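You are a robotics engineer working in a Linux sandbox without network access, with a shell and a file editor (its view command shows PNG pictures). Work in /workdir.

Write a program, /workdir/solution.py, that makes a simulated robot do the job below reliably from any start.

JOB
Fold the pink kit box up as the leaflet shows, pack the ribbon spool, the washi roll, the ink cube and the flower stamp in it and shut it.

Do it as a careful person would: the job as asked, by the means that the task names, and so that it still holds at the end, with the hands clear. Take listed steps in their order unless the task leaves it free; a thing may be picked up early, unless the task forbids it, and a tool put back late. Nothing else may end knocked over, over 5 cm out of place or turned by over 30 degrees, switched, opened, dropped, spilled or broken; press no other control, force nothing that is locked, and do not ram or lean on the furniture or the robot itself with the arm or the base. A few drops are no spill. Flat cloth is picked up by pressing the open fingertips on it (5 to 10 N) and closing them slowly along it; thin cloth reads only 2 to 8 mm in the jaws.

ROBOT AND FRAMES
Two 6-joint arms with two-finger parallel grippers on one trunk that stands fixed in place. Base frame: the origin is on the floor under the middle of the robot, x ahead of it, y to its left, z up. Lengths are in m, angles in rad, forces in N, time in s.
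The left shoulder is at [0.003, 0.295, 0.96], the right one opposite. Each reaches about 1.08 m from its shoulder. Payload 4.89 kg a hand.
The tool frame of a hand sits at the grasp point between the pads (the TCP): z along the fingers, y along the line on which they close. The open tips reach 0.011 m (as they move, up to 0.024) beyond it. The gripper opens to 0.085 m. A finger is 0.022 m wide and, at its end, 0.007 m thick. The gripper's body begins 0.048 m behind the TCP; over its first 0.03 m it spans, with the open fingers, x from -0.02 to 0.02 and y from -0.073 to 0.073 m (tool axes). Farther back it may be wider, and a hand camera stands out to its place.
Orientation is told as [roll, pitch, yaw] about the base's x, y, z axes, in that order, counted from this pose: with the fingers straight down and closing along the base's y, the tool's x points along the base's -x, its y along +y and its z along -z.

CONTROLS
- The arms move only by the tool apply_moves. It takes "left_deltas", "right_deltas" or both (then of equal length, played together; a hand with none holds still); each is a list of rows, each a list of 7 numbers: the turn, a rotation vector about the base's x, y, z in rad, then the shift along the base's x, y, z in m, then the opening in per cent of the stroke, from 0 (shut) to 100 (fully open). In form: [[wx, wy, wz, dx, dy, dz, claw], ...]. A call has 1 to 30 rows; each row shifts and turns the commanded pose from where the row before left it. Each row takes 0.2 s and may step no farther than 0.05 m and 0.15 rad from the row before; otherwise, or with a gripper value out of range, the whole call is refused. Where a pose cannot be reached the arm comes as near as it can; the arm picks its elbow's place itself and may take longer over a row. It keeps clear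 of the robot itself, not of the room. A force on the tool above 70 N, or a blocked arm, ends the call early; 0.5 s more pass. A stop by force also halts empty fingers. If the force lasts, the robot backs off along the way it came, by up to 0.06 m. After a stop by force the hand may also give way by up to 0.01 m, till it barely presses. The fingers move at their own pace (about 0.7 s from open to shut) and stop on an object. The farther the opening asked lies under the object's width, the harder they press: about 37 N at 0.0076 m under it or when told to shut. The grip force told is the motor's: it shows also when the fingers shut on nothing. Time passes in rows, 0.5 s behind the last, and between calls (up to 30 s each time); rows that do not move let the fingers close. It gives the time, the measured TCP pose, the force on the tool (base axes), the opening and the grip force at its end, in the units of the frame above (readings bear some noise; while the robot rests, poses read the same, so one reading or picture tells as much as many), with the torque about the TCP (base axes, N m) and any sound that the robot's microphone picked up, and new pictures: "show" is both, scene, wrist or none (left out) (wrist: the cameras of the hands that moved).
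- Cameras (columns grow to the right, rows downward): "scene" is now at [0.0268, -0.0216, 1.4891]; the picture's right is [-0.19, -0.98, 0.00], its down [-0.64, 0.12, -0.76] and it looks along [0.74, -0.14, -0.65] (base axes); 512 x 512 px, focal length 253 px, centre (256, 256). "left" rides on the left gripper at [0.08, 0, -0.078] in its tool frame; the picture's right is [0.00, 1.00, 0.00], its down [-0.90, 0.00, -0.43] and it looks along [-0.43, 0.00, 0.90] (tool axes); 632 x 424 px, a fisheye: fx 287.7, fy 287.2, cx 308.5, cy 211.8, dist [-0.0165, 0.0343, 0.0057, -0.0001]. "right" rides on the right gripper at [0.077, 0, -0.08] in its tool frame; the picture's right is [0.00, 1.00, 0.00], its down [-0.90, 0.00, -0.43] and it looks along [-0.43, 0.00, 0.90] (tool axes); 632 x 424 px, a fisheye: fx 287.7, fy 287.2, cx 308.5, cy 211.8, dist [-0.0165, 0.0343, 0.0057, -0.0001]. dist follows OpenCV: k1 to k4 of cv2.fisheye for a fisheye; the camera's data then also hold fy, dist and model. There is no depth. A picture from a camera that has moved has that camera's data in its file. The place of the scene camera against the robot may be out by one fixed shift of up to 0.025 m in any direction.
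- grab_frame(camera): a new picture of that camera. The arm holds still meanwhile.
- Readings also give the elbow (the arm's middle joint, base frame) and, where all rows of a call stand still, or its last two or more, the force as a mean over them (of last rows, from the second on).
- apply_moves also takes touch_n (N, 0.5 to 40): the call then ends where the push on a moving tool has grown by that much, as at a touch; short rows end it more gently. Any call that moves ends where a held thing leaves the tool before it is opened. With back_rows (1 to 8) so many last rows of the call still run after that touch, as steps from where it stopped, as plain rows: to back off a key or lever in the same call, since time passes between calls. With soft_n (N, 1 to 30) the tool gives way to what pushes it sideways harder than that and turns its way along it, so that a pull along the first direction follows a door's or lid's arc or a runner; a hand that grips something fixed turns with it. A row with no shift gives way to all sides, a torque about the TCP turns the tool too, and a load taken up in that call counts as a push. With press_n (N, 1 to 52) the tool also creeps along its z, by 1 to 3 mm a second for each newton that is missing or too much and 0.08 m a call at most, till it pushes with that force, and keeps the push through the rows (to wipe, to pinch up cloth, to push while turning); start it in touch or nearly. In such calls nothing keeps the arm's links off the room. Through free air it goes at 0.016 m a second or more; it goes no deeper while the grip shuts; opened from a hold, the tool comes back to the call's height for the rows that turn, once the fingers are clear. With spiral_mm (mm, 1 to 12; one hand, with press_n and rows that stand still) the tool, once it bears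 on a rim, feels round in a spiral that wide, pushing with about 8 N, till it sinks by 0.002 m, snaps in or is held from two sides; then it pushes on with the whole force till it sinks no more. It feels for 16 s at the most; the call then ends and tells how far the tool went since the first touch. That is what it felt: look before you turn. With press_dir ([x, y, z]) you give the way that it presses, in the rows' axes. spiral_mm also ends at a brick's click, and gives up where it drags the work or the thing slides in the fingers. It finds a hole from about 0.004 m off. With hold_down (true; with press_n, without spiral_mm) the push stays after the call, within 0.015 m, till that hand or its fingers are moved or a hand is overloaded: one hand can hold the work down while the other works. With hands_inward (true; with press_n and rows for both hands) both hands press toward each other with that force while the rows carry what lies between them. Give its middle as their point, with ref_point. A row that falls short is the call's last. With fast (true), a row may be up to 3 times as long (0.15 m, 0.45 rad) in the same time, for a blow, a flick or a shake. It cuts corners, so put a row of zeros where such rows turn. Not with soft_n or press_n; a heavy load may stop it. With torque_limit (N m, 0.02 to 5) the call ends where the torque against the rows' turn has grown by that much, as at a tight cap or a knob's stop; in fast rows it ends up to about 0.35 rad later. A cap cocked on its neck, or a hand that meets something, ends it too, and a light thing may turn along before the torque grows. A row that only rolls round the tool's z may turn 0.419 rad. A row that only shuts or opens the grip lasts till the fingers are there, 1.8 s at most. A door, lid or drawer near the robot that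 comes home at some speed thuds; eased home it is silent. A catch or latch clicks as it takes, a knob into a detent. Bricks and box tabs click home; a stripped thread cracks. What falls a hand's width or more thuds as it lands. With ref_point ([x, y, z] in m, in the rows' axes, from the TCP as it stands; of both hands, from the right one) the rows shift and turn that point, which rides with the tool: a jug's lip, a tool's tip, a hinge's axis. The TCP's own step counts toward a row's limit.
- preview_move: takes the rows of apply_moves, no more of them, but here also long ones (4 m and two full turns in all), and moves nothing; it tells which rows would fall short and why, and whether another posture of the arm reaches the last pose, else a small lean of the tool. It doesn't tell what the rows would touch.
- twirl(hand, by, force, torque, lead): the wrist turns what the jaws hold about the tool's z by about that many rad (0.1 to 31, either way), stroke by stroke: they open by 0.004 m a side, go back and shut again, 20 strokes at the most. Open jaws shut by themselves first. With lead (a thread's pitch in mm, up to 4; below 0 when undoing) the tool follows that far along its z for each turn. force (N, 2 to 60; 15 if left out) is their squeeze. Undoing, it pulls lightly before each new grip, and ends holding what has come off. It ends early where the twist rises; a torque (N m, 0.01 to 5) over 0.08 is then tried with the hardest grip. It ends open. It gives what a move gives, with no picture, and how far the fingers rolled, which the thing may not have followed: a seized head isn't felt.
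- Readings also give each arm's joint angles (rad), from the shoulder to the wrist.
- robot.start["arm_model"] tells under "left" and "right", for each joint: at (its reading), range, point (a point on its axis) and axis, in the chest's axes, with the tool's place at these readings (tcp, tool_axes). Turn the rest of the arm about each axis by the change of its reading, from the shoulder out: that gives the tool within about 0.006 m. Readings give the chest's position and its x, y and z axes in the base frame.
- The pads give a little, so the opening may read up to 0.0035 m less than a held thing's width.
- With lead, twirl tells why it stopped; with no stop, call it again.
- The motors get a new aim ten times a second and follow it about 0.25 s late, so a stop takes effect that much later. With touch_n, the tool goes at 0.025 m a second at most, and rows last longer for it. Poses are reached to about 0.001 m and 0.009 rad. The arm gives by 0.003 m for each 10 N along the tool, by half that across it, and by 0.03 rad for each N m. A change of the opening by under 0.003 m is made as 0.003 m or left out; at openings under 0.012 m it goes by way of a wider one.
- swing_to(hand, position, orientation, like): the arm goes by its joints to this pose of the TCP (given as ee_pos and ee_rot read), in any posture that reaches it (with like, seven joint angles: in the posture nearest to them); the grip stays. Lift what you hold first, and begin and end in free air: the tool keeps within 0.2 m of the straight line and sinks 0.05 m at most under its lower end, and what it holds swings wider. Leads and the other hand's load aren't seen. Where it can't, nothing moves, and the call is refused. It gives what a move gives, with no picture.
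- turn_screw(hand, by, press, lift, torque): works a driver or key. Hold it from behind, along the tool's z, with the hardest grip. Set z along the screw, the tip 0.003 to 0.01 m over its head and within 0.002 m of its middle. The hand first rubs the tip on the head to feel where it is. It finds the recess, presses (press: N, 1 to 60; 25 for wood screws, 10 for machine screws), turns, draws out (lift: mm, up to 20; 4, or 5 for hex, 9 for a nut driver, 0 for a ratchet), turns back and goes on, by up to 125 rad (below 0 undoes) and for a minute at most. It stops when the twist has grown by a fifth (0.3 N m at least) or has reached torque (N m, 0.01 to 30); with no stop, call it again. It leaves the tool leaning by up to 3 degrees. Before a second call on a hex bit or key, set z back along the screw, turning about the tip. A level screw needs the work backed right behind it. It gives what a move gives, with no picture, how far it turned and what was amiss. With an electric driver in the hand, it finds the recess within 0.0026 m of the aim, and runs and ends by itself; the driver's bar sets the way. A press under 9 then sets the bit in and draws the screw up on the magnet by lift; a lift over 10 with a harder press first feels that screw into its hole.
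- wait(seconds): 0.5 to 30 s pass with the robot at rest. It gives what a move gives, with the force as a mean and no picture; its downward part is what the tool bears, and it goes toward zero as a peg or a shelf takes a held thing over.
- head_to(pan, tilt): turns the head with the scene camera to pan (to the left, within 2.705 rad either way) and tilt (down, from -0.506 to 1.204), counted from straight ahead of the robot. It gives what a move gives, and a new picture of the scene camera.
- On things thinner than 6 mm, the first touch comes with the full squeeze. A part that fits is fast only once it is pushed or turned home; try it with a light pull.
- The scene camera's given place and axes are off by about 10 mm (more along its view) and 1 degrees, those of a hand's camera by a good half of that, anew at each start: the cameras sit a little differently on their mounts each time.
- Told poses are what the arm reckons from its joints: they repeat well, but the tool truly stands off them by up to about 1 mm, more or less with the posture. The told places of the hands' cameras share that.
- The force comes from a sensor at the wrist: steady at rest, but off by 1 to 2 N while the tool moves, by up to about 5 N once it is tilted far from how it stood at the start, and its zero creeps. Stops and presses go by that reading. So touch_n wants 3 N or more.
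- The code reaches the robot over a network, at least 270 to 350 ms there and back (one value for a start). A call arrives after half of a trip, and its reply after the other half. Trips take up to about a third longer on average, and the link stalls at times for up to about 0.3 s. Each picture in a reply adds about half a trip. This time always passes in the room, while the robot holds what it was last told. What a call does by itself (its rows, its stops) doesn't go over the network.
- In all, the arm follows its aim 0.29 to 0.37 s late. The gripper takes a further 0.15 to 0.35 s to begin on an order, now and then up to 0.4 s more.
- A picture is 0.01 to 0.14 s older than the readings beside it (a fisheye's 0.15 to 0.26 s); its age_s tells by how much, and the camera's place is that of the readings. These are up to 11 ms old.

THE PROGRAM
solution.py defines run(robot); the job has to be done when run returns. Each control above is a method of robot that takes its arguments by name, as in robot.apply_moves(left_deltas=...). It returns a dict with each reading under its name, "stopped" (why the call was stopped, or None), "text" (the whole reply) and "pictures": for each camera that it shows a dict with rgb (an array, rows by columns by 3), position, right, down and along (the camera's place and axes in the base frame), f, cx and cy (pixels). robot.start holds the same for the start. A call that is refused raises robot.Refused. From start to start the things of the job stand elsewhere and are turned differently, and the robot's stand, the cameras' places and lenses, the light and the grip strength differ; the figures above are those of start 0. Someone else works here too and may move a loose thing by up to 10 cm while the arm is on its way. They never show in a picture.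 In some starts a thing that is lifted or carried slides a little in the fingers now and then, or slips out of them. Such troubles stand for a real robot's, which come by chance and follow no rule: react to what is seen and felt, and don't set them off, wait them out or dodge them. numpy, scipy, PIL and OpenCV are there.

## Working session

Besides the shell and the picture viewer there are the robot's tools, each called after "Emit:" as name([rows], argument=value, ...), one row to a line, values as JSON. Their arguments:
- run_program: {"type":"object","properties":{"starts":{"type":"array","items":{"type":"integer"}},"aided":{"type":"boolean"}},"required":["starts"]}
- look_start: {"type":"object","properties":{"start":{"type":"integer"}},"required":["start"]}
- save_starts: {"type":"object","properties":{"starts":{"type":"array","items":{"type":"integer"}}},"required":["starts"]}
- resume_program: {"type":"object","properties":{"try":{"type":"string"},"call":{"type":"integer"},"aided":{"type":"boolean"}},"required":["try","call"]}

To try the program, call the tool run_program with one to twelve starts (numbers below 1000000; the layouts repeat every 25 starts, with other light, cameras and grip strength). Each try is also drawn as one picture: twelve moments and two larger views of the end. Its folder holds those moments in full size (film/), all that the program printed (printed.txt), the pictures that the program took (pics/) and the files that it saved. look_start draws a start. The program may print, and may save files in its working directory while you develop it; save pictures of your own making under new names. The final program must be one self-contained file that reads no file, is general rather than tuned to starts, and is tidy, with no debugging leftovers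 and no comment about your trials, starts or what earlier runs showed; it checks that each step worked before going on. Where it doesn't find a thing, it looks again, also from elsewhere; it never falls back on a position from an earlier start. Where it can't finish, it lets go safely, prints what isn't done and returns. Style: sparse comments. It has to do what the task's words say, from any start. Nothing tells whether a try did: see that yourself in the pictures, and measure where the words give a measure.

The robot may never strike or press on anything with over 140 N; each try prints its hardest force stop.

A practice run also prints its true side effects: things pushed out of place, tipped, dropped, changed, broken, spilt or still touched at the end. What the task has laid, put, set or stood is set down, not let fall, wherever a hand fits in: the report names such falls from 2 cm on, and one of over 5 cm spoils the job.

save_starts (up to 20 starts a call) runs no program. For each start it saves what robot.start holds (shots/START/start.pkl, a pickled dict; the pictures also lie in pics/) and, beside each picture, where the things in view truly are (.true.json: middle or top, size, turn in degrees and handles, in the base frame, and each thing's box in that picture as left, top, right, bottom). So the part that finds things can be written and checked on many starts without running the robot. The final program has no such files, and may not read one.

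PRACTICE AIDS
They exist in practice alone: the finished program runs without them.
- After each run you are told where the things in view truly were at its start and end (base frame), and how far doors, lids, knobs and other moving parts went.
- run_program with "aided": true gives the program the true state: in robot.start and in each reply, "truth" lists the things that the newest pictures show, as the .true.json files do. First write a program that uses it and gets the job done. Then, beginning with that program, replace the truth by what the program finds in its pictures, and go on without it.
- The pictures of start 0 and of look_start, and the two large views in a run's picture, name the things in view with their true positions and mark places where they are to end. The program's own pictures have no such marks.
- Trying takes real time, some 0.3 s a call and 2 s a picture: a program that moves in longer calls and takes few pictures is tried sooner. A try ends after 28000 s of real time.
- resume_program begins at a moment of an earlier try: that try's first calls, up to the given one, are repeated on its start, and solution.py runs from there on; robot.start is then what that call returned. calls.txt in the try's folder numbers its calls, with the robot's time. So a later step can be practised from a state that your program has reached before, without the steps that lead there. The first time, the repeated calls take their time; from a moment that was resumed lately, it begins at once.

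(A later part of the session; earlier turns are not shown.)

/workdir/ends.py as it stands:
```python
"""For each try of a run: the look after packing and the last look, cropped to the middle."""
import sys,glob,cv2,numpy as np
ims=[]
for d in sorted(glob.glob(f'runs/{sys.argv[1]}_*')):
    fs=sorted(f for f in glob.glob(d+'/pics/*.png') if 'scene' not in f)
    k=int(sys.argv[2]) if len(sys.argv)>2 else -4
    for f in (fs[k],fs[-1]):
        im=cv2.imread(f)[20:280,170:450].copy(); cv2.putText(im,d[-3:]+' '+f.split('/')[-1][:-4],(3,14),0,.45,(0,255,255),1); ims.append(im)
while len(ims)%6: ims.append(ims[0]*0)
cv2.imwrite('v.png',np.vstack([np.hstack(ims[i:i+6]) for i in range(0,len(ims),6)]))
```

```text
truly, at the start (base frame, m): pink kit box middle [0.838, -0.164, 0.741], turned 17.0 degrees; ribbon spool middle [0.753, -0.528, 0.754], turned 123.0 degrees; pink kit box inside top [0.837, -0.163, 0.743], turned 17.0 degrees; washi roll middle [0.715, -0.463, 0.752], turned 123.0 degrees; ink cube middle [0.828, -0.485, 0.754], turned 118.0 degrees; flower stamp middle [0.79, -0.421, 0.754], turned 118.0 degrees; pink kit box left lid wing middle [0.695, -0.02, 0.741], turned to 0.0 degrees (shut 90.0, open 0.0); pink kit box left back ear middle [0.711, -0.108, 0.741], turned to 0.0 degrees (shut 90.0, open 0.0); pink kit box left side middle [0.736, -0.194, 0.741], turned to -0.0 degrees (shut 90.0, open 0.0); pink kit box lid middle [0.787, 0.005, 0.741], turned to -0.0 degrees (shut 90.0, open 0.0); pink kit box lid flap middle [0.764, 0.082, 0.741], turned to 0.0 degrees (shut 90.0, open 0.0); pink kit box back wall middle [0.812, -0.077, 0.741], turned to -0.0 degrees (shut 90.0, open 0.0); pink kit box left front ear middle [0.763, -0.283, 0.741], turned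 to -0.0 degrees (shut 90.0, open 0.0); pink kit box right lid wing middle [0.877, 0.035, 0.741], turned to 0.0 degrees (shut 90.0, open 0.0)
truly, at the end (base frame, m): pink kit box inside top [0.69, -0.009, 0.743], turned -12.0 degrees; pink kit box wall top middle [0.676, -0.072, 0.79], turned to 89.3 degrees (shut 90.0, open 0.0); pink kit box front wall middle [0.675, -0.075, 0.766], turned to 89.4 degrees (shut 90.0, open 0.0); pink kit box inner wall middle [0.677, -0.068, 0.766], turned to 89.8 degrees (shut 90.0, open 0.0); pink kit box lid flap middle [0.678, -0.064, 0.77], turned to 87.1 degrees (shut 90.0, open 0.0); pink kit box left lid wing middle [0.616, 0.01, 0.772], turned to 92.0 degrees (shut 90.0, open 0.0); pink kit box left side middle [0.61, 0.007, 0.766], turned to 89.9 degrees (shut 90.0, open 0.0); pink kit box back wall middle [0.704, 0.056, 0.766], turned to 87.3 degrees (shut 90.0, open 0.0); pink kit box lid middle [0.691, -0.003, 0.79], turned to 92.4 degrees (shut 90.0, open 0.0); goods tray middle [0.778, -0.475, 0.746], turned 121.0 degrees; pink kit box right side middle [0.769, -0.028, 0.766], turned to 89.5 degrees (shut 90.0, open 0.0)
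truly, parts that move: pink kit box left lid wing turns from 90 (shut) to 0 (open) degrees: 0 at the start, 0 to 155.5 on the way, 92 at the end; pink kit box left back ear turns from 90 (shut) to 0 (open) degrees: 0 at the start, -15.8 to 151.1 on the way, 89.4 at the end; pink kit box left side turns from 90 (shut) to 0 (open) degrees: -0 at the start, -0 to 141.8 on the way, 89.9 at the end; pink kit box lid turns from 90 (shut) to 0 (open) degrees: -0 at the start, -0.2 to 92.6 on the way, 92.4 at the end; pink kit box lid flap turns from 90 (shut) to 0 (open) degrees: 0 at the start, 0 to 130.1 on the way, 87.1 at the end; pink kit box back wall turns from 90 (shut) to 0 (open) degrees: -0 at the start, -6 to 90.5 on the way, 87.3 at the end; pink kit box left front ear turns from 90 (shut) to 0 (open) degrees: -0 at the start, -15.8 to 148.1 on the way, 89.6 at the end; pink kit box right lid wing turns from 90 (shut) to 0 (open) degrees: 0 at the start, 0 to 155.2 on the way, 91.7 at the end

start 718: the program ran to its end; ended at 881 s after 300 calls; force stops 0; side effects: none; picture: runs/051_start718/film.png
truly, at the start (base frame, m): pink kit box middle [0.833, -0.022, 0.741], turned 35.0 degrees; ribbon spool middle [0.873, -0.342, 0.754], turned -129.0 degrees; pink kit box inside top [0.832, -0.021, 0.743], turned 35.0 degrees; washi roll middle [0.823, -0.399, 0.752], turned -129.0 degrees; ink cube middle [0.809, -0.285, 0.754], turned -134.0 degrees; flower stamp middle [0.76, -0.34, 0.754], turned -134.0 degrees; pink kit box left lid wing middle [0.652, 0.07, 0.741], turned to 0.0 degrees (shut 90.0, open 0.0); pink kit box left back ear middle [0.695, -0.009, 0.741], turned to 0.0 degrees (shut 90.0, open 0.0); pink kit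 box lid middle [0.731, 0.122, 0.741], turned to -0.0 degrees (shut 90.0, open 0.0); pink kit box left side middle [0.747, -0.083, 0.741], turned to -0.0 degrees (shut 90.0, open 0.0); pink kit box lid flap middle [0.685, 0.188, 0.741], turned to 0.0 degrees (shut 90.0, open 0.0); pink kit box back wall middle [0.781, 0.052, 0.741], turned to -0.0 degrees (shut 90.0, open 0.0); goods tray middle [0.816, -0.342, 0.746], turned -132.0 degrees; pink kit box left front ear middle [0.8, -0.158, 0.741], turned to -0.0 degrees (shut 90.0, open 0.0); pink kit box right lid wing middle [0.807, 0.179, 0.741], turned to 0.0 degrees (shut 90.0, open 0.0)
truly, at the end (base frame, m): pink kit box inside top [0.74, 0.01, 0.743], turned -14.0 degrees; pink kit box left lid wing middle [0.666, 0.031, 0.772], turned to 89.9 degrees (shut 90.0, open 0.0); pink kit box wall top middle [0.724, -0.054, 0.79], turned to 89.6 degrees (shut 90.0, open 0.0); pink kit box left side middle [0.66, 0.028, 0.766], turned to 89.9 degrees (shut 90.0, open 0.0); pink kit box front wall middle [0.723, -0.057, 0.766], turned to 89.4 degrees (shut 90.0, open 0.0); pink kit box inner wall middle [0.725, -0.05, 0.766], turned to 89.6 degrees (shut 90.0, open 0.0); pink kit box lid flap middle [0.726, -0.045, 0.77], turned to 87.1 degrees (shut 90.0, open 0.0); pink kit box back wall middle [0.755, 0.074, 0.766], turned to 87.3 degrees (shut 90.0, open 0.0); goods tray middle [0.816, -0.342, 0.746], turned -132.0 degrees; pink kit box lid middle [0.741, 0.015, 0.79], turned to 92.5 degrees (shut 90.0, open 0.0)
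truly, parts that move: pink kit box left lid wing turns from 90 (shut) to 0 (open) degrees: 0 at the start, 0 to 152.3 on the way, 89.9 at the end; pink kit box left back ear turns from 90 (shut) to 0 (open) degrees: 0 at the start, -13.9 to 146.3 on the way, 89.4 at the end; pink kit box lid turns from 90 (shut) to 0 (open) degrees: -0 at the start, -0.2 to 92.7 on the way, 92.5 at the end; pink kit box left side turns from 90 (shut) to 0 (open) degrees: -0 at the start, -0 to 141.2 on the way, 89.9 at the end; pink kit box lid flap turns from 90 (shut) to 0 (open) degrees: 0 at the start, 0 to 128.6 on the way, 87.1 at the end; pink kit box back wall turns from 90 (shut) to 0 (open) degrees: -0 at the start, -5.5 to 90.5 on the way, 87.3 at the end; pink kit box left front ear turns from 90 (shut) to 0 (open) degrees: -0 at the start, -13.9 to 147.1 on the way, 89.6 at the end; pink kit box right lid wing turns from 90 (shut) to 0 (open) degrees: 0 at the start, 0 to 153.4 on the way, 90.6 at the end

start 719: the program ran to its end; ended at 905 s after 316 calls; force stops 0; side effects: none; picture: runs/051_start719/film.png
truly, at the start (base frame, m): pink kit box middle [0.769, 0.025, 0.741], turned -27.0 degrees; ribbon spool middle [0.847, -0.28, 0.754], turned -20.0 degrees; pink kit box inside top [0.77, 0.026, 0.743], turned -27.0 degrees; washi roll middle [0.917, -0.309, 0.752], turned -20.0 degrees; ink cube middle [0.814, -0.359, 0.754], turned -25.0 degrees; flower stamp middle [0.883, -0.388, 0.754], turned -25.0 degrees; pink kit box left back ear middle [0.717, 0.153, 0.741], turned to 0.0 degrees (shut 90.0, open 0.0); pink kit box left side middle [0.675, 0.073, 0.741], turned to -0.0 degrees (shut 90.0, open 0.0); pink kit box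 left lid wing middle [0.767, 0.227, 0.741], turned to 0.0 degrees (shut 90.0, open 0.0); pink kit box left front ear middle [0.633, -0.009, 0.741], turned to -0.0 degrees (shut 90.0, open 0.0); pink kit box back wall middle [0.811, 0.105, 0.741], turned to -0.0 degrees (shut 90.0, open 0.0); pink kit box lid middle [0.85, 0.181, 0.741], turned to 0.0 degrees (shut 90.0, open 0.0); pink kit box front wall middle [0.727, -0.056, 0.741], turned to -0.0 degrees (shut 90.0, open 0.0); pink kit box wall top middle [0.714, -0.08, 0.741], turned to -0.0 degrees (shut 90.0, open 0.0); pink kit box inner wall middle [0.702, -0.104, 0.741], turned to -0.0 degrees (shut 90.0, open 0.0); pink kit box lid flap middle [0.887, 0.253, 0.741], turned to 0.0 degrees (shut 90.0, open 0.0)
truly, at the end (base frame, m): pink kit box inside top [0.722, -0.011, 0.743], turned 1.0 degrees; pink kit box wall top middle [0.723, -0.076, 0.79], turned to 89.6 degrees (shut 90.0, open 0.0); pink kit box front wall middle [0.723, -0.079, 0.766], turned to 89.4 degrees (shut 90.0, open 0.0); pink kit box left side middle [0.64, -0.014, 0.766], turned to 89.8 degrees (shut 90.0, open 0.0); pink kit box inner wall middle [0.723, -0.072, 0.766], turned to 89.5 degrees (shut 90.0, open 0.0); pink kit box lid flap middle [0.723, -0.068, 0.77], turned to 86.8 degrees (shut 90.0, open 0.0); pink kit box left lid wing middle [0.645, -0.009, 0.771], turned to 91.3 degrees (shut 90.0, open 0.0); pink kit box back wall middle [0.721, 0.055, 0.766], turned to 87.4 degrees (shut 90.0, open 0.0); pink kit box lid middle [0.722, -0.005, 0.789], turned to 92.8 degrees (shut 90.0, open 0.0); goods tray middle [0.866, -0.334, 0.746], turned -22.0 degrees
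truly, parts that move: pink kit box left back ear turns from 90 (shut) to 0 (open) degrees: 0 at the start, -16.3 to 147.3 on the way, 89.4 at the end; pink kit box left side turns from 90 (shut) to 0 (open) degrees: -0 at the start, -0 to 142 on the way, 89.8 at the end; pink kit box left lid wing turns from 90 (shut) to 0 (open) degrees: 0 at the start, 0 to 154.6 on the way, 91.3 at the end; pink kit box left front ear turns from 90 (shut) to 0 (open) degrees: -0 at the start, -16.4 to 148.3 on the way, 89.6 at the end; pink kit box back wall turns from 90 (shut) to 0 (open) degrees: -0 at the start, -0.9 to 90.5 on the way, 87.4 at the end; pink kit box lid turns from 90 (shut) to 0 (open) degrees: 0 at the start, -0.2 to 92.8 on the way, 92.8 at the end; pink kit box front wall turns from 90 (shut) to 0 (open) degrees: -0 at the start, -6.3 to 91.2 on the way, 89.4 at the end; pink kit box wall top turns from 90 (shut) to 0 (open) degrees: -0 at the start, -0.3 to 98.3 on the way, 89.6 at the end

start 720: the program ran to its end; ended at 901 s after 316 calls; force stops 0; side effects: none; picture: runs/051_start720/film.png
truly, at the start (base frame, m): pink kit box middle [0.817, -0.006, 0.741], turned -15.0 degrees; ribbon spool middle [0.902, -0.388, 0.754], turned -133.0 degrees; pink kit box inside top [0.817, -0.004, 0.743], turned -15.0 degrees; washi roll middle [0.847, -0.441, 0.752], turned -133.0 degrees; ink cube middle [0.842, -0.326, 0.754], turned -139.0 degrees; flower stamp middle [0.789, -0.377, 0.754], turned -139.0 degrees; pink kit box left side middle [0.715, 0.022, 0.741], turned to -0.0 degrees (shut 90.0, open 0.0); pink kit box left front ear middle [0.691, -0.067, 0.741], turned to -0.0 degrees (shut 90.0, open 0.0); pink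 kit box left back ear middle [0.739, 0.109, 0.741], turned to 0.0 degrees (shut 90.0, open 0.0); pink kit box left lid wing middle [0.773, 0.192, 0.741], turned to 0.0 degrees (shut 90.0, open 0.0); pink kit box front wall middle [0.793, -0.094, 0.741], turned to -0.0 degrees (shut 90.0, open 0.0); pink kit box wall top middle [0.786, -0.12, 0.741], turned to -0.0 degrees (shut 90.0, open 0.0); pink kit box inner wall middle [0.778, -0.146, 0.741], turned to 0.0 degrees (shut 90.0, open 0.0); pink kit box back wall middle [0.841, 0.082, 0.741], turned to -0.0 degrees (shut 90.0, open 0.0)
truly, at the end (base frame, m): pink kit box middle [0.714, -0.006, 0.741], turned -25.0 degrees; pink kit box inside top [0.715, -0.004, 0.743], turned -25.0 degrees; pink kit box wall top middle [0.688, -0.063, 0.79], turned to 90.0 degrees (shut 90.0, open 0.0); pink kit box left lid wing middle [0.647, 0.03, 0.772], turned to 90.6 degrees (shut 90.0, open 0.0); pink kit box left side middle [0.64, 0.028, 0.766], turned to 89.7 degrees (shut 90.0, open 0.0); pink kit box front wall middle [0.686, -0.067, 0.766], turned to 89.4 degrees (shut 90.0, open 0.0); pink kit box inner wall middle [0.689, -0.06, 0.766], turned to 89.1 degrees (shut 90.0, open 0.0); pink kit box lid flap middle [0.691, -0.056, 0.771], turned to 87.3 degrees (shut 90.0, open 0.0); pink kit box back wall middle [0.743, 0.056, 0.766], turned to 87.3 degrees (shut 90.0, open 0.0); pink kit box lid middle [0.717, 0.001, 0.79], turned to 92.2 degrees (shut 90.0, open 0.0); goods tray middle [0.845, -0.383, 0.746], turned -136.0 degrees; pink kit box right lid wing middle [0.786, -0.034, 0.772], turned to 91.3 degrees (shut 90.0, open 0.0); pink kit box right side middle [0.789, -0.04, 0.766], turned to 89.5 degrees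 (shut 90.0, open 0.0)
truly, parts that move: pink kit box left side turns from 90 (shut) to 0 (open) degrees: -0 at the start, -0 to 142.6 on the way, 89.7 at the end; pink kit box left front ear turns from 90 (shut) to 0 (open) degrees: -0 at the start, -18 to 149.2 on the way, 89.6 at the end; pink kit box left back ear turns from 90 (shut) to 0 (open) degrees: 0 at the start, -17.9 to 146.6 on the way, 89.4 at the end; pink kit box left lid wing turns from 90 (shut) to 0 (open) degrees: 0 at the start, 0 to 153.5 on the way, 90.6 at the end; pink kit box front wall turns from 90 (shut) to 0 (open) degrees: -0 at the start, -1.6 to 91.2 on the way, 89.4 at the end; pink kit box wall top turns from 90 (shut) to 0 (open) degrees: -0 at the start, -0.5 to 98.7 on the way, 90 at the end; pink kit box inner wall turns from 90 (shut) to 0 (open) degrees: 0 at the start, 0 to 108.9 on the way, 89.1 at the end; pink kit box back wall turns from 90 (shut) to 0 (open) degrees: -0 at the start, -0.3 to 90.5 on the way, 87.3 at the end

start 721: the program ran to its end; ended at 905 s after 316 calls; force stops 0; side effects: none; picture: runs/051_start721/film.png
truly, at the start (base frame, m): pink kit box middle [0.757, -0.007, 0.741], turned -60.0 degrees; ribbon spool middle [0.802, -0.352, 0.754], turned -159.0 degrees; pink kit box inside top [0.759, -0.006, 0.743], turned -60.0 degrees; washi roll middle [0.73, -0.377, 0.752], turned -159.0 degrees; ink cube middle [0.774, -0.271, 0.754], turned -164.0 degrees; flower stamp middle [0.704, -0.295, 0.754], turned -164.0 degrees; pink kit box left side middle [0.705, 0.085, 0.741], turned to -0.0 degrees (shut 90.0, open 0.0); pink kit box left front ear middle [0.625, 0.039, 0.741], turned to -0.0 degrees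 (shut 90.0, open 0.0); pink kit box left back ear middle [0.783, 0.129, 0.741], turned to 0.0 degrees (shut 90.0, open 0.0); pink kit box front wall middle [0.678, -0.052, 0.741], turned to -0.0 degrees (shut 90.0, open 0.0); pink kit box back wall middle [0.836, 0.038, 0.741], turned to -0.0 degrees (shut 90.0, open 0.0); pink kit box wall top middle [0.655, -0.065, 0.741], turned to -0.0 degrees (shut 90.0, open 0.0); pink kit box left lid wing middle [0.866, 0.164, 0.741], turned to 0.0 degrees (shut 90.0, open 0.0); pink kit box inner wall middle [0.631, -0.079, 0.741], turned to -0.0 degrees (shut 90.0, open 0.0); pink kit box lid middle [0.91, 0.08, 0.741], turned to -0.0 degrees (shut 90.0, open 0.0); pink kit box right side middle [0.809, -0.099, 0.741], turned to -0.0 degrees (shut 90.0, open 0.0)
truly, at the end (base frame, m): pink kit box inside top [0.663, -0.009, 0.743], turned -25.0 degrees; pink kit box wall top middle [0.636, -0.068, 0.79], turned to 89.7 degrees (shut 90.0, open 0.0); pink kit box front wall middle [0.635, -0.071, 0.766], turned to 89.4 degrees (shut 90.0, open 0.0); pink kit box inner wall middle [0.638, -0.065, 0.766], turned to 89.5 degrees (shut 90.0, open 0.0); pink kit box left lid wing middle [0.595, 0.025, 0.772], turned to 92.0 degrees (shut 90.0, open 0.0); pink kit box lid flap middle [0.64, -0.061, 0.77], turned to 87.1 degrees (shut 90.0, open 0.0); pink kit box left side middle [0.589, 0.023, 0.766], turned to 90.2 degrees (shut 90.0, open 0.0); goods tray middle [0.752, -0.324, 0.746], turned -161.0 degrees; pink kit box back wall middle [0.691, 0.051, 0.766], turned to 87.3 degrees (shut 90.0, open 0.0); pink kit box lid middle [0.666, -0.004, 0.79], turned to 92.4 degrees (shut 90.0, open 0.0); pink kit box right side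 middle [0.737, -0.045, 0.766], turned to 89.5 degrees (shut 90.0, open 0.0)
truly, parts that move: pink kit box left side turns from 90 (shut) to 0 (open) degrees: -0 at the start, -0 to 143.3 on the way, 90.2 at the end; pink kit box left front ear turns from 90 (shut) to 0 (open) degrees: -0 at the start, -20.1 to 148.1 on the way, 89.6 at the end; pink kit box left back ear turns from 90 (shut) to 0 (open) degrees: 0 at the start, -20.1 to 146.9 on the way, 89.4 at the end; pink kit box front wall turns from 90 (shut) to 0 (open) degrees: -0 at the start, -1.6 to 91.1 on the way, 89.4 at the end; pink kit box back wall turns from 90 (shut) to 0 (open) degrees: -0 at the start, -0.6 to 90.5 on the way, 87.3 at the end; pink kit box wall top turns from 90 (shut) to 0 (open) degrees: -0 at the start, -0.6 to 98.6 on the way, 89.7 at the end; pink kit box left lid wing turns from 90 (shut) to 0 (open) degrees: 0 at the start, 0 to 155.7 on the way, 92 at the end; pink kit box inner wall turns from 90 (shut) to 0 (open) degrees: -0 at the start, -1.6 to 100.9 on the way, 89.5 at the end

start 722: the program ran to its end; ended at 879 s after 311 calls; force stops 0; side effects: none; picture: runs/051_start722/film.png
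truly, at the start (base frame, m): pink kit box middle [0.804, 0.008, 0.741], turned 36.0 degrees; ribbon spool middle [0.868, -0.304, 0.754], turned -51.0 degrees; pink kit box inside top [0.803, 0.01, 0.743], turned 36.0 degrees; washi roll middle [0.913, -0.364, 0.752], turned -51.0 degrees; ink cube middle [0.799, -0.355, 0.754], turned -56.0 degrees; flower stamp middle [0.843, -0.415, 0.754], turned -56.0 degrees; pink kit box left lid wing middle [0.621, 0.097, 0.741], turned to 0.0 degrees (shut 90.0, open 0.0); pink kit box lid flap middle [0.651, 0.216, 0.741], turned to 0.0 degrees (shut 90.0, open 0.0); pink kit box lid middle [0.699, 0.15, 0.741], turned to -0.0 degrees (shut 90.0, open 0.0); pink kit box left back ear middle [0.665, 0.019, 0.741], turned to 0.0 degrees (shut 90.0, open 0.0); pink kit box back wall middle [0.75, 0.082, 0.741], turned to -0.0 degrees (shut 90.0, open 0.0); pink kit box right lid wing middle [0.774, 0.209, 0.741], turned to 0.0 degrees (shut 90.0, open 0.0); pink kit box left side middle [0.719, -0.054, 0.741], turned to -0.0 degrees (shut 90.0, open 0.0); pink kit box right back ear middle [0.835, 0.144, 0.741], turned to 0.0 degrees (shut 90.0, open 0.0)
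truly, at the end (base frame, m): pink kit box inside top [0.691, 0.009, 0.743], turned -12.0 degrees; pink kit box wall top middle [0.678, -0.054, 0.79], turned to 89.8 degrees (shut 90.0, open 0.0); pink kit box left lid wing middle [0.617, 0.028, 0.772], turned to 92.4 degrees (shut 90.0, open 0.0); pink kit box left side middle [0.611, 0.025, 0.766], turned to 90.0 degrees (shut 90.0, open 0.0); pink kit box front wall middle [0.677, -0.058, 0.766], turned to 89.4 degrees (shut 90.0, open 0.0); pink kit box inner wall middle [0.679, -0.051, 0.766], turned to 89.4 degrees (shut 90.0, open 0.0); pink kit box lid flap middle [0.68, -0.046, 0.77], turned to 87.1 degrees (shut 90.0, open 0.0); pink kit box back wall middle [0.705, 0.074, 0.766], turned to 87.4 degrees (shut 90.0, open 0.0); pink kit box lid middle [0.692, 0.015, 0.79], turned to 92.5 degrees (shut 90.0, open 0.0); pink kit box right side middle [0.771, -0.009, 0.766], turned to 89.5 degrees (shut 90.0, open 0.0); goods tray middle [0.856, -0.36, 0.746], turned -53.0 degrees
truly, parts that move: pink kit box left lid wing turns from 90 (shut) to 0 (open) degrees: 0 at the start, 0 to 156.3 on the way, 92.4 at the end; pink kit box lid flap turns from 90 (shut) to 0 (open) degrees: 0 at the start, 0 to 130.4 on the way, 87.1 at the end; pink kit box lid turns from 90 (shut) to 0 (open) degrees: -0 at the start, -0.1 to 92.6 on the way, 92.5 at the end; pink kit box left back ear turns from 90 (shut) to 0 (open) degrees: 0 at the start, -19.3 to 147.8 on the way, 89.4 at the end; pink kit box back wall turns from 90 (shut) to 0 (open) degrees: -0 at the start, -0.6 to 90.5 on the way, 87.4 at the end; pink kit box right lid wing turns from 90 (shut) to 0 (open) degrees: 0 at the start, 0 to 154.8 on the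 way, 91.3 at the end; pink kit box left side turns from 90 (shut) to 0 (open) degrees: -0 at the start, -0 to 143.1 on the way, 90 at the end; pink kit box right back ear turns from 90 (shut) to 0 (open) degrees: 0 at the start, -13.5 to 147.9 on the way, 89.4 at the end
```

```bash
cd /workdir; grep -E "^END|SETBACK|not seen|jam|Traceback" runs/051_*/log.txt | cut -c1-200; grep -E "STOP" runs/051_*/log.txt | grep -v "left the tool" | cut -c1-200; cat runs/051_*/printed.txt; python3 ends.py 051
```

```text
runs/051_start705/log.txt:END t838 calls 287 cpu 68 left 0 | 
runs/051_start713/log.txt:  #136 t409 l jam tcp[  0. -54.  40.] e[0. 0. 0.] F[-0.2  0.9 -1.7] w32.8/3 | 
runs/051_start713/log.txt:END t874 calls 300 cpu 71 left 0 | 
runs/051_start714/log.txt:SETBACK the box has been moved
runs/051_start714/log.txt:END t916 calls 306 cpu 69 left 0 | 
runs/051_start715/log.txt:SETBACK the box has been moved
runs/051_start715/log.txt:SETBACK the box has been moved
runs/051_start715/log.txt:SETBACK the box has been moved
runs/051_start715/log.txt:  #177 t519 r jam tcp[ -0. -53.  44.] e[0. 0. 0.] F[-0.7 -1.5  3.2] w37.2/15 | 
runs/051_start715/log.txt:END t994 calls 342 cpu 68 left 0 | 
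runs/051_start716/log.txt:SETBACK the box has been moved
runs/051_start716/log.txt:END t901 calls 315 cpu 75 left 0 | 
runs/051_start717/log.txt:SETBACK the box has been moved
runs/051_start717/log.txt:SETBACK the box has been moved
runs/051_start717/log.txt:SETBACK the box has been moved
runs/051_start717/log.txt:   not seen flower stamp 0.52
runs/051_start717/log.txt:END t974 calls 340 cpu 83 left 0 | 
runs/051_start718/log.txt:END t881 calls 300 cpu 63 left 0 | 
runs/051_start719/log.txt:SETBACK a finger came down on the ribbon spool
runs/051_start719/log.txt:   not seen flower stamp 0.46
runs/051_start719/log.txt:END t904 calls 316 cpu 65 left 0 | 
runs/051_start720/log.txt:SETBACK the box has been moved
runs/051_start720/log.txt:END t900 calls 316 cpu 68 left 0 | 
runs/051_start721/log.txt:END t904 calls 316 cpu 73 left 0 | 
runs/051_start722/log.txt:END t879 calls 311 cpu 73 left 0 | 
runs/051_start724/log.txt:END t863 calls 297 cpu 74 left 0 | 
```

View /workdir/v.png

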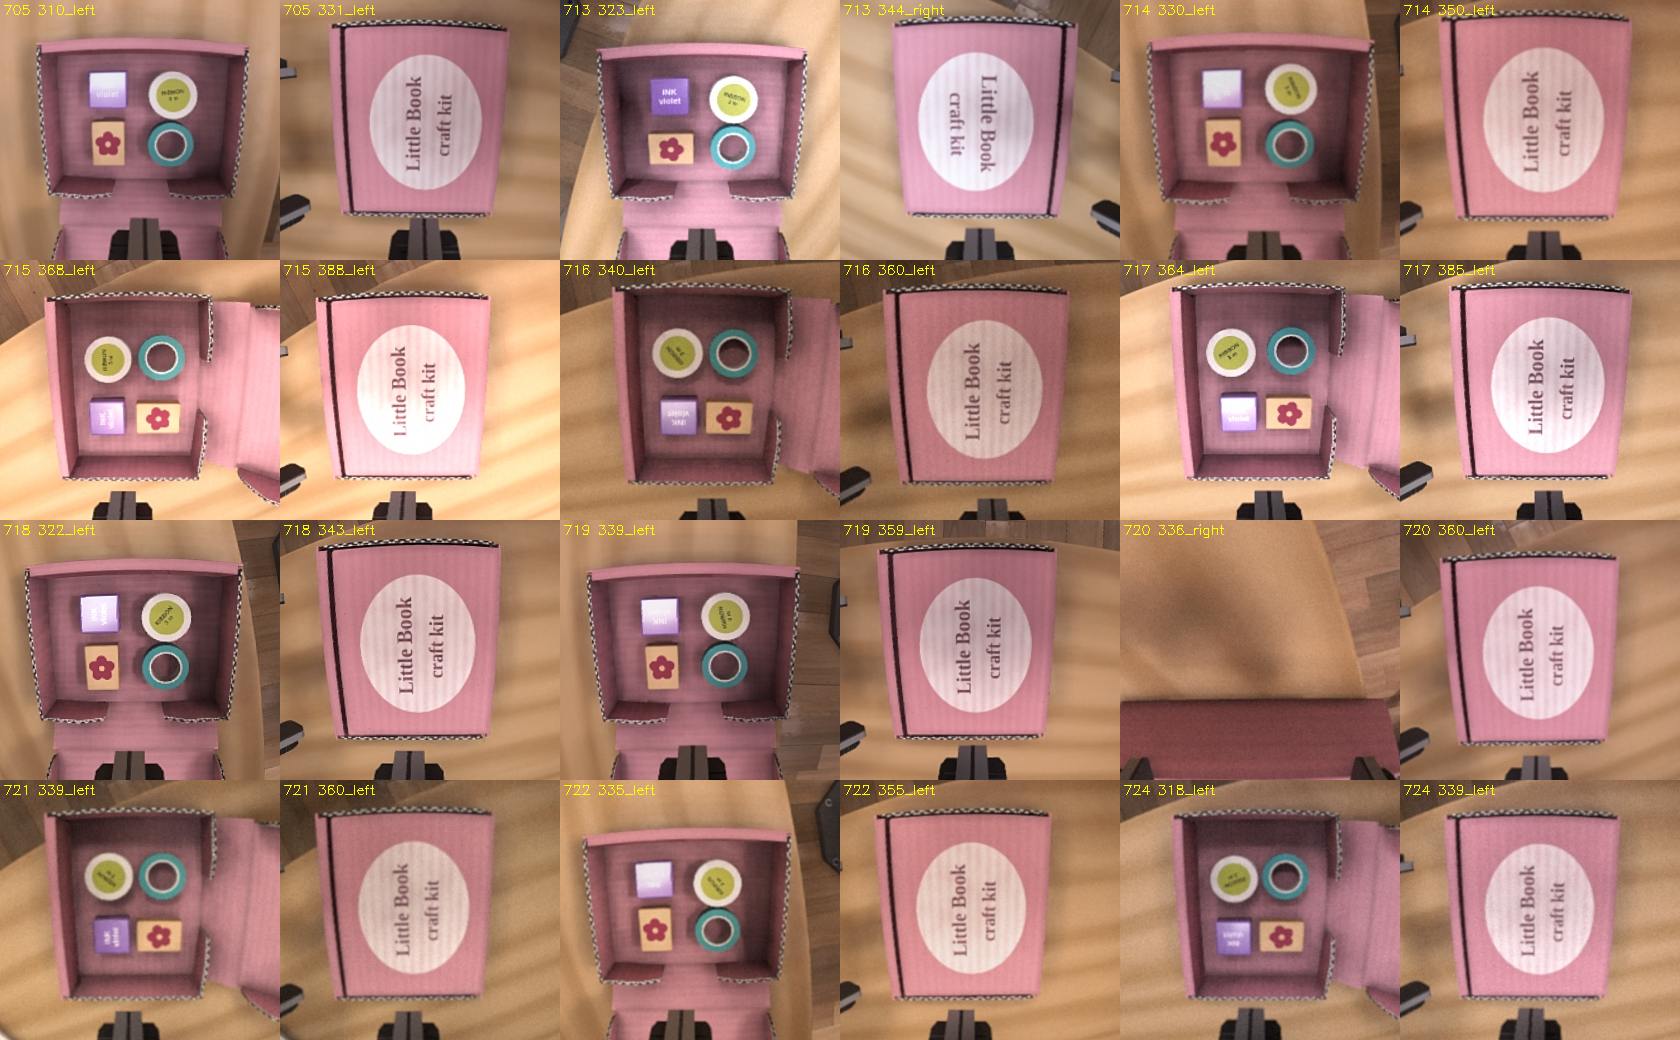

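```bash
cd /workdir && grep -c "has been moved" runs/042_*/log.txt | tr '\n' ' '; echo; for s in 714 715 716 717 720; do echo "-- $s"; grep -E -B3 -A1 "has been moved" runs/051_start$s/log.txt | grep -vE "^CK|^--" | sed -E 's/\[[ 0-9]+\] n/n/; s/\| true.*//' | cut -c1-190; done; for s in 713 715; do grep -B3 -A6 " jam " runs/051_start$s/log.txt | cut -c1-170; done; grep -B8 -A12 "came down on" runs/051_start719/log.txt | cut -c1-170
```

```text
runs/042_start612/log.txt:0 runs/042_start613/log.txt:0 runs/042_start614/log.txt:0 runs/042_start615/log.txt:0 runs/042_start616/log.txt:0 runs/042_start617/log.txt:0 runs/042_start618/log.txt:0 runs/042_start619/log.txt:2 runs/042_start620/log.txt:0 runs/042_start621/log.txt:0 runs/042_start622/log.txt:0 runs/042_start623/log.txt:2 
-- 714
== t560 fold a wing of the lid left 0.0051 ((-30, 135, 2.8), array([3.67, 0.42, 3.14]))
  #179 confirm right [0.742 0.055] -10.9  doubt 1.1 apart 6.2 discord 0.11 n123
SETBACK the box has been moved
  #183 locate left [0.74  0.054] -10.9  doubt 1.6 discord 0.01 n69 fit Ls=89 Rs=89 Lfe=90 Rfe=90 Lbe=86 Rbe=86 front=90 top=90 inner=90 base=43 Lw=91 
-- 715
  #29 confirm left [ 0.816 -0.148] 106.9  doubt 0.8 apart 1.4 discord 0.06 n154
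  #31 t88 l hold tcp[ 6. 54. 28.] e[0. 0. 0.] F[-4.9 -1.  28.1] w0.0/30 | 
  #32 confirm left [ 0.816 -0.149] 107.0  doubt 3.0 apart 2.5 discord 0.41 n52
SETBACK the box has been moved
  #35 locate right [ 0.815 -0.147] 106.6  doubt 0.8 discord 0.00 n139 fit  
== t246 turn a front ear in right 0.0024 ((0, 150, 2.8), array([0.52, 0.42, 3.14]))
  #87 confirm left [ 0.817 -0.151] 105.8  doubt 0.5 apart 6.6 discord 0.29 n212
SETBACK the box has been moved
  #90 locate right [ 0.814 -0.147] 106.6  doubt 0.7 discord 0.01 n190 fit Ls=84 Rs=84 Lfe=86 
== t293 turn a back ear in right 0.015 ((0, 200, 2.8), array([1.05, 0.55, 2.44]))
  #103 confirm left [ 0.817 -0.15 ] 106.1  doubt 0.5 apart 5.8 discord 0.27 n214
SETBACK the box has been moved
  #106 locate right [ 0.814 -0.147] 106.7  doubt 0.7 discord 0.00 n203 fit Ls=82 Rs=84 Lfe=86 Rfe=86 
-- 716
  #29 confirm left [ 0.743 -0.14 ] -11.4  doubt 0.7 apart 1.2 discord 0.06 n169
  #31 t89 l hold tcp[-0. 54. 30.] e[0. 0. 0.] F[ 2.  -4.8 26.7] w0.0/29 | 
  #32 confirm left [ 0.739 -0.144] -10.7  doubt 3.4 apart 8.5 discord 0.02 n124
SETBACK the box has been moved
  #35 locate right [ 0.743 -0.138] -11.3  doubt 0.8 discord 0.00 n149 fit  
-- 717
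  #55 confirm left [ 0.694 -0.012] -11.8  doubt 0.7 apart 2.9 discord 0.14 n160
  #57 t186 l hold tcp[-1. 54. 29.] e[0. 0. 0.] F[ 1.7 -5.9 27. ] w0.0/31 | 
  #58 confirm left [ 0.695 -0.018] -11.7  doubt 2.2 apart 8.0 discord 0.22 n63
SETBACK the box has been moved
  #61 locate right [ 0.69  -0.013] -11.7  doubt 0.9 discord 0.00 n136 fit Ls=83 
  #64 confirm left [ 0.694 -0.012] -11.8  doubt 0.7 apart 3.6 discord 0.13 n162
  #66 t205 l hold tcp[-1. 54. 29.] e[0. 0. 0.] F[ 0.1 -6.4 29.3] w0.0/31 | 
  #67 confirm left [ 0.695 -0.017] -11.8  doubt 2.1 apart 6.4 discord 0.20 n64
SETBACK the box has been moved
  #70 locate right [ 0.691 -0.013] -11.7  doubt 0.9 discord 0.00 n138 fit Ls=83 
== t288 turn a front ear in right 0.015 ((0, 150, 2.8), array([0. , 0.3, 0. ]))
  #99 confirm left [ 0.692 -0.008] -12.9  doubt 1.0 apart 5.0 discord 0.03 n97
SETBACK the box has been moved
  #102 locate right [ 0.689 -0.01 ] -13.5  doubt 1.2 discord 0.01 n122 fit Ls=83 Rs=82 
-- 720
  #289 confirm right [0.719 0.003] -25.2  doubt 1.1 apart 4.8 discord 0.33 n102
  #290 t842 r hold tcp[  0. -83.  41.] e[0.1 1.  0.3] F[-0.2  0.9 -0.5] w84.8/0 | 
  #291 confirm right [0.719 0.004] -25.0  doubt 1.2 apart 4.7 discord 0.36 n76
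SETBACK the box has been moved
  #294 locate left [ 0.716 -0.   ] -24.9  doubt 1.5 discord 0.02 n87 fit Ls=90 Rs=89 Lfe=90 Rfe=90 Lbe=86 Rbe=86 front=89 top=90 inner=90 back=40 Lw=91 Rw=91 flap=74 
== t379 roll the front wall over and lock its tabs left 0.0079 ((0, 45, 2.8), array([ 1.05,  0.42, -0.7 ]))
  #132 t401 l open tcp[  0. -64.  81.] e[0.2 0.1 1.6] F[ 0.3 -0.6  3.9] w46.0/0 | 
  #133 t403 l astride tcp[ -0. -63.  61.] e[-0.1  0.9  3.3] F[0.6 1.  7.2] w46.4/2 | 
  #136 t409 l jam tcp[  0. -54.  40.] e[0. 0. 0.] F[-0.2  0.9 -1.7] w32.8/3 | 
  #137 t411 l lifted tcp[  0. -53.  62.] e[ 0.2 -0.2  0.8] F[-2.  -1.5  1.2] w35.9/1 | 
  #138 t414 l down tcp[  1. -52.  29.] e[0.7 0.2 1.4] F[-1.1 -0.2  3.4] w35.9/2 | 
  #142 t421 l pinch tcp[  0. -65.  30.] e[ 0.2 -2.  -1.5] F[-0.3 -4.3 -3.5] w9.2/29 | 
   #144 TXT heard: click, click
  #144 t430 l pressed tcp[  1. -61.  74.] e[ 0.7  1.9 15.2] F[ 4.9 -0.9 30.4] w0.0/29 | 
  #147 locate left [0.725 0.015] -154.8  doubt 1.3 discord 0.01 [   2  879 1028  968  561  624  557  896] n130 fit Ls=90 Rs=89 Lfe=90 Rfe=90 Rbe=86 Lbe=86 front=88 top=90
== t489 roll the front wall over and lock its tabs right 0.0079 ((0, 45, 2.8), array([ 1.05,  0.42, -0.7 ]))
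  #173 t512 r open tcp[ -1. -63.  82.] e[-0.5  1.3  1.8] F[1.2 0.2 4.1] w46.8/0 | 
  #174 t514 r astride tcp[ -0. -61.  62.] e[-0.4  2.6  4.3] F[0.8 1.7 8. ] w47.7/2 | 
  #177 t519 r jam tcp[ -0. -53.  44.] e[0. 0. 0.] F[-0.7 -1.5  3.2] w37.2/15 | 
  #178 t521 r lifted tcp[ -0. -53.  62.] e[-0.1 -0.8  0.3] F[1.  0.2 2.9] w34.9/0 | 
  #179 t524 r down tcp[ -1. -53.  27.] e[-0.5 -0.4 -0.6] F[0.4 2.5 2.2] w34.9/1 | 
  #183 t533 r pinch tcp[ -0. -65.  30.] e[-0.3 -1.2 -2. ] F[ 1.8 -1.4 -2.8] w9.2/19 | 
   #185 TXT heard: click, click
  #185 t541 r pressed tcp[ -1. -63.  74.] e[-0.6  0.7 15.1] F[-4.6 -3.5 35.2] w0.0/27 | 
  #188 locate right [0.675 0.003] -25.3  doubt 1.3 discord 0.02 [  4 898 947 950 618 552 548 825] n115 fit Ls=89 Rs=89 Lfe=90 Rfe=90 Lbe=86 Rbe=86 front=88 top=90 inner=9
   #221 item ribbo 0.92 [ 121. -276.   24.] 
   #221 item ribbo 0.92 [ 121. -276.   24.] 
   #221 item washi 0.85 [ 190. -306.   20.] 
   #221 item ink c 0.9 [  87. -354.   24.] 
   #221 item flowe 0.77 [ 155. -384.   24.] 
pack ribbon spool right 1.57 0.0 [-27. -22.  23.]
   #223 item ribbo 0.97 [ 120. -276.   24.] 
  #225 t672 r at ribbon spool 14.5 tcp[ 120. -275.   44.] e[0. 0. 0.] F[-0.3  0.4  1.3] w56.1/0 | 
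SETBACK a finger came down on the ribbon spool
  #228 locate left [ 0.722 -0.006] 0.7  doubt 1.5 discord 0.01 [8] n81 fit Ls=89 Rs=89 Lfe=90 Rfe=90 Lbe=86 Rbe=86 front=88 top=90 inner=90 back=40 Lw=91 flap=73 Rw=91 | 
CK 228
== t677 pack the goods left 0.02 None
   #230 item ribbo 0.91 [ 140. -300.   24.] 
   #230 item ribbo 0.91 [ 140. -300.   24.] 
   #230 item washi 0.87 [ 192. -305.   20.] 
   #230 item ink c 0.9 [  89. -353.   24.] 
   not seen flower stamp 0.46
pack ribbon spool right 5.76 0.0 [-27. -22.  23.]
   #232 item ribbo 0.98 [ 141. -299.   24.] 
  #234 t691 r at ribbon spool 0.0 tcp[ 141. -299.   30.] e[-0.3  0.5  0.3] F[0.  0.2 0.6] w56.3/0 | 
  #235 t693 r grip tcp[ 141. -299.   30.] e[-0.3  0.5  0.2] F[-0.1  0.3  0.7] w42.0/18 | 
```

```bash
cd /workdir && sed -n '1,/def job_stages/p' src/37_pack.py; cat src/28_goods.py
```

```text
# ---------------------------------------------------------------- packing

class Item:
    """One of the goods: where the middle of its top was last seen, and the way its length lies."""

    def __init__(self, good, top, yaw=0.0):
        self.good, self.top, self.yaw, self.seen = good, np.array(top), yaw, False

    def packed(self, box):
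        return self.seen and np.all(abs(box.local(self.top)[:2]) < [47, 32])

    def balls(self):
        good = self.good
        steps = np.array(list(itertools.product((-1.0, 0.0, 1.0), repeat=2)))
        if good.round:
            steps /= np.maximum(np.linalg.norm(steps, axis=1, keepdims=True), 1)
        centres = np.c_[steps * [good.length / 2 - 8, good.width / 2 - 8], np.full(9, -8.0)]
        return np.c_[Box(self.top, self.yaw).world(centres), np.full(9, 8 * MM)]

    def grip(self, spin, lean, play=0.0):
        """The jaws round it, turned by `spin` from its length and leant about their own line."""
        good = self.good
        width = good.length if abs(math.sin(spin)) > 0.5 else good.width
        axes, middle = attitude(self.yaw + spin, lean * heading(self.yaw + spin)[:2]), good.height / 2 + 1
        beyond = (middle - 3 - 11 * abs(math.sin(lean))) / math.cos(lean)
        point = self.top + (Z * (middle - good.height) + axes[:, 2] * (beyond - tip_depth(width))) * MM
        return point, axes, width + play


class Pack(Step):
    """Each attempt takes the next of the goods to its place in the box, or else to a spot nearer to it."""
    label, attempts = "pack the goods", 14
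    leans = (0.0, -0.2, 0.2, -0.4, 0.4, -0.55, 0.55, -0.7, 0.7)

    def __init__(self):
        points = [(*good.slot, z) for good in GOODS for z in (6, 90)]
        self.works = [Work(0.0, [tip_pose(point, yaw, width=46.0) for point in points], MIDDLE, None)
                      for yaw in rad([90, 270])]

    def transfers(self, job, item, goals):
        """Ways to take the item to one of the goals, as (score, hand, spin, lean, goal)."""
        others = np.vstack([other.balls() for other in job.items if other is not item] + [job.box.balls()])

        def room(hand, pose):
            least = path_ease(hand, [pose, shifted(pose, 0.07 * Z)], 0.003)
            if least < 0:
                return least
            balls = body_balls(hand, *pose)
            return min(least, job.table.room_to_walls(balls), 3 * (gap(balls, others) + 0.002))

        for hand, lean, spin in itertools.product(HANDS, self.leans, rad(range(0, 360, 30 if item.good.round else 90))):
            least = room(hand, item.grip(spin, lean, 14))
            if least > 0:
                for cost, goal in goals(spin):
                    both = min(least, room(hand, goal.grip(spin, lean, 6)))
                    if both > 0:
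                        swing = angle_between(item.grip(spin, lean), goal.grip(spin, lean))
                        yield min(both, 0.012) - 0.02 * abs(lean) - 0.001 * swing - cost, hand, spin, lean, goal

    def plan(self, job, item):
        good, box = item.good, job.box

        def slots(spin):
            top, outward = box.world([*good.slot, CARD + good.height]), box.way(np.sign(good.slot[0]) * X)
            return [(max(0.0005 * step, -0.004 * step), Item(good, top + step * outward, box.yaw + across - spin))
                    for across in rad([-90, 90]) for step in (0, -2, 2, -5, 5)]

        def stopovers(spin):
            return [(0.05 * np.linalg.norm(spot - box.place), Item(good, spot + good.height * MM * Z, yaw - spin))
                    for spot in spots for yaw in rad(range(0, 360, 45))]

        best = max(self.transfers(job, item, slots), key=lambda way: way[0], default=None)
        if best is None:
            spots = job.bare_spots()[:4]
            best = max(self.transfers(job, item, stopovers), key=lambda way: way[0], default=None)
        if best is None:
            raise Setback(f"no hand can take the {good.name}")
        return best[1:]

    def perform(self, job, *_):
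        item = next((item for item in job.items if not item.packed(job.box)), job.items[0])
        job.find(item)
        if item.packed(job.box):
            return
        hand, spin, lean, goal = self.plan(job, item)
        LOG('pack', item.good.name, hand, round(spin, 2), lean, job.box.local(goal.top).round())
        self.pick_up(job, hand, item, spin, lean)
        self.set_down(job, hand, goal.grip(spin, lean), goal)
        item.top, item.yaw = goal.top, goal.yaw

    @staticmethod
    def pick_up(job, hand, item, spin, lean):
        arms, name = job.arms, item.good.name
        job.travel(hand, shifted(item.grip(spin, lean, 14), 0.07 * Z))
        top, yaw = item.top, item.yaw
        if not job.sight(job.picture(hand), item, 0.03) or np.linalg.norm(item.top - top) > 0.008:
            raise Setback(f"the {name} has been moved")
        item.yaw = yaw + np.clip(wrap(4 * (item.yaw - yaw)) / 4, -0.2, 0.2)
        item.seen = False
        arms.move(hand, [shifted(item.grip(spin, lean, 14), 0.025 * Z)])
        arms.move(hand, [item.grip(spin, lean, 14)], pace=5, touch_n=5)
        point, axes, _ = arms.aim[hand]
        high = (point - item.grip(spin, lean)[0])[2]
        REP(job, hand, 'at %s %.1f' % (name, high / MM))
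        if high > 0.009:
            raise Setback(f"a finger came down on the {name}")
        pose = point + (0.002 if high > 0.001 else 0.0) * Z, axes, item.grip(spin, lean, -5)[2]
        arms.move(hand, [pose] * 5)
        REP(job, hand, 'grip')
        arms.load[hand] = np.c_[(item.balls()[:, :3] - point) @ axes, item.balls()[:, 3]]
        if arms.move(hand, [shifted(pose, 0.035 * Z)], pace=12) or not arms.holds(hand):
            raise Setback(f"the {name} did not stay in the fingers")

    @staticmethod
    def set_down(job, hand, pose, goal):
        arms, width = job.arms, pose[2]
        pose = shifted(pose, 0.0, job.arms.aim[hand][2])
        job.travel(hand, shifted(pose, 0.07 * Z))
        for aside in (0, 6, 11):
            above = shifted(pose, job.box.way(aside * np.sign(goal.good.slot[1]) * Y))
            if arms.move(hand, [shifted(above, 0.026 * Z)], pace=15) or not arms.holds(hand):
                raise Setback(f"the {goal.good.name} slipped on the way")
            arms.move(hand, [shifted(above, -0.008 * Z)], pace=3, touch_n=3)
            REP(job, hand, 'down %.1f' % ((arms.aim[hand][0] - pose[0])[2] / MM))
            if (arms.aim[hand][0] - pose[0])[2] < 0.013:
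                break
        pose = shifted(arms.aim[hand], 0.0, width + 6)
        arms.load[hand] = NOTHING
        arms.move(hand, [pose] * 4 + [shifted(pose, 0.07 * Z)], pace=15)

    def is_done(self, job, view):
        for item in job.items:
            if np.linalg.norm(item.top - job.box.place) < 0.12:
                job.sight(view, item, 0.04)
        return all(item.packed(job.box) for item in job.items)


def job_stages():


# ---------------------------------------------------------------- the goods (mm)

# `mark` gives the radii of the colour on top, `least` the match that counts as seen, `slot` the place in the box.
Good = collections.namedtuple("Good", "name length width height round mark least colour slot")
GOODS = [
    Good("ribbon spool", 42, 42, 20, True, (0, 14.5), 0.45, lambda r, y: (y > 0.11) & (y - r > 0.09), (-27, -22)),
    Good("washi roll", 42, 42, 16, True, (15.5, 21), 0.4, lambda r, y: (r < -0.06) & (r + y < -0.065), (-27, 26)),
    Good("ink cube", 34, 34, 20, False, (0, 19), 0.25, lambda r, y: (y < -0.025) & (0 < r) & (r < -2 * y), (30, -23)),
    Good("flower stamp", 42, 30, 20, False, (0, 10.5), 0.55, lambda r, y: (r > 0.2) & (r + y > 0.17), (30, 24)),
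]
TRAY_FLOOR = 0.004


def spot_good(view, good, near, span, allowed=None):
    """How well the good's colour mark is matched within `span` of the point `near` on its top, and where."""
    pitch = max(MM, span / 200)
    size, half = 2 * int((span + 0.03) / pitch) + 1, int(0.03 / pitch)
    mask = view.from_above(good.colour(view.red, view.yellow).astype(np.float32), near, size, pitch)
    radius = np.hypot(*np.mgrid[-half:half + 1, -half:half + 1]) * pitch / MM
    inner, outer = good.mark
    mark, border = (radius >= inner) & (radius <= outer), (radius < inner - 2) | (abs(radius - outer - 5) < 3)
    match = cv2.matchTemplate(mask, np.float32(mark / mark.sum() - border / border.sum()), cv2.TM_CCORR)
    places = near + np.c_[(np.indices(match.shape).reshape(2, -1).T - len(match) // 2) * pitch, np.zeros(match.size)]
    scores = match.ravel() * (allowed(places) if allowed else 1)
    close = (scores >= 0.95 * scores.max()) & (np.linalg.norm(places - places[scores.argmax()], axis=1) < 0.01)
    return scores.max(), places[close].mean(0)


def square_up(view, good, top):
    """The middle and yaw at which the outline of the good's top lies best on edges of the picture."""
    a, b = good.length / 2, good.width / 2
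    rim = panel_rim([(-a, -b), (a, -b), (a, b), (-a, b)], 2.0)
    across = np.c_[rim[:, :2] + np.multiply.outer([-1.0, 1.0], rim[:, 2:]), np.zeros((2, len(rim), 1))]
    channels = (view.red, view.yellow, 0.15 * np.log(view.light + 45))

    def contrast(trials):
        pixels = view.project(np.array([Box(*trial).world(across) for trial in trials]))
        return np.sqrt(np.linalg.norm([np.diff(view.read(c, pixels), axis=1)[:, 0] for c in channels], axis=0)).mean(1)

    shifts = [np.array([x, y, 0]) * MM for x in range(-4, 5) for y in range(-4, 5)]
    trials = [(top + shift, yaw) for shift in shifts for yaw in rad(range(0, 180, 2))]
    return trials[contrast(trials).argmax()]
```

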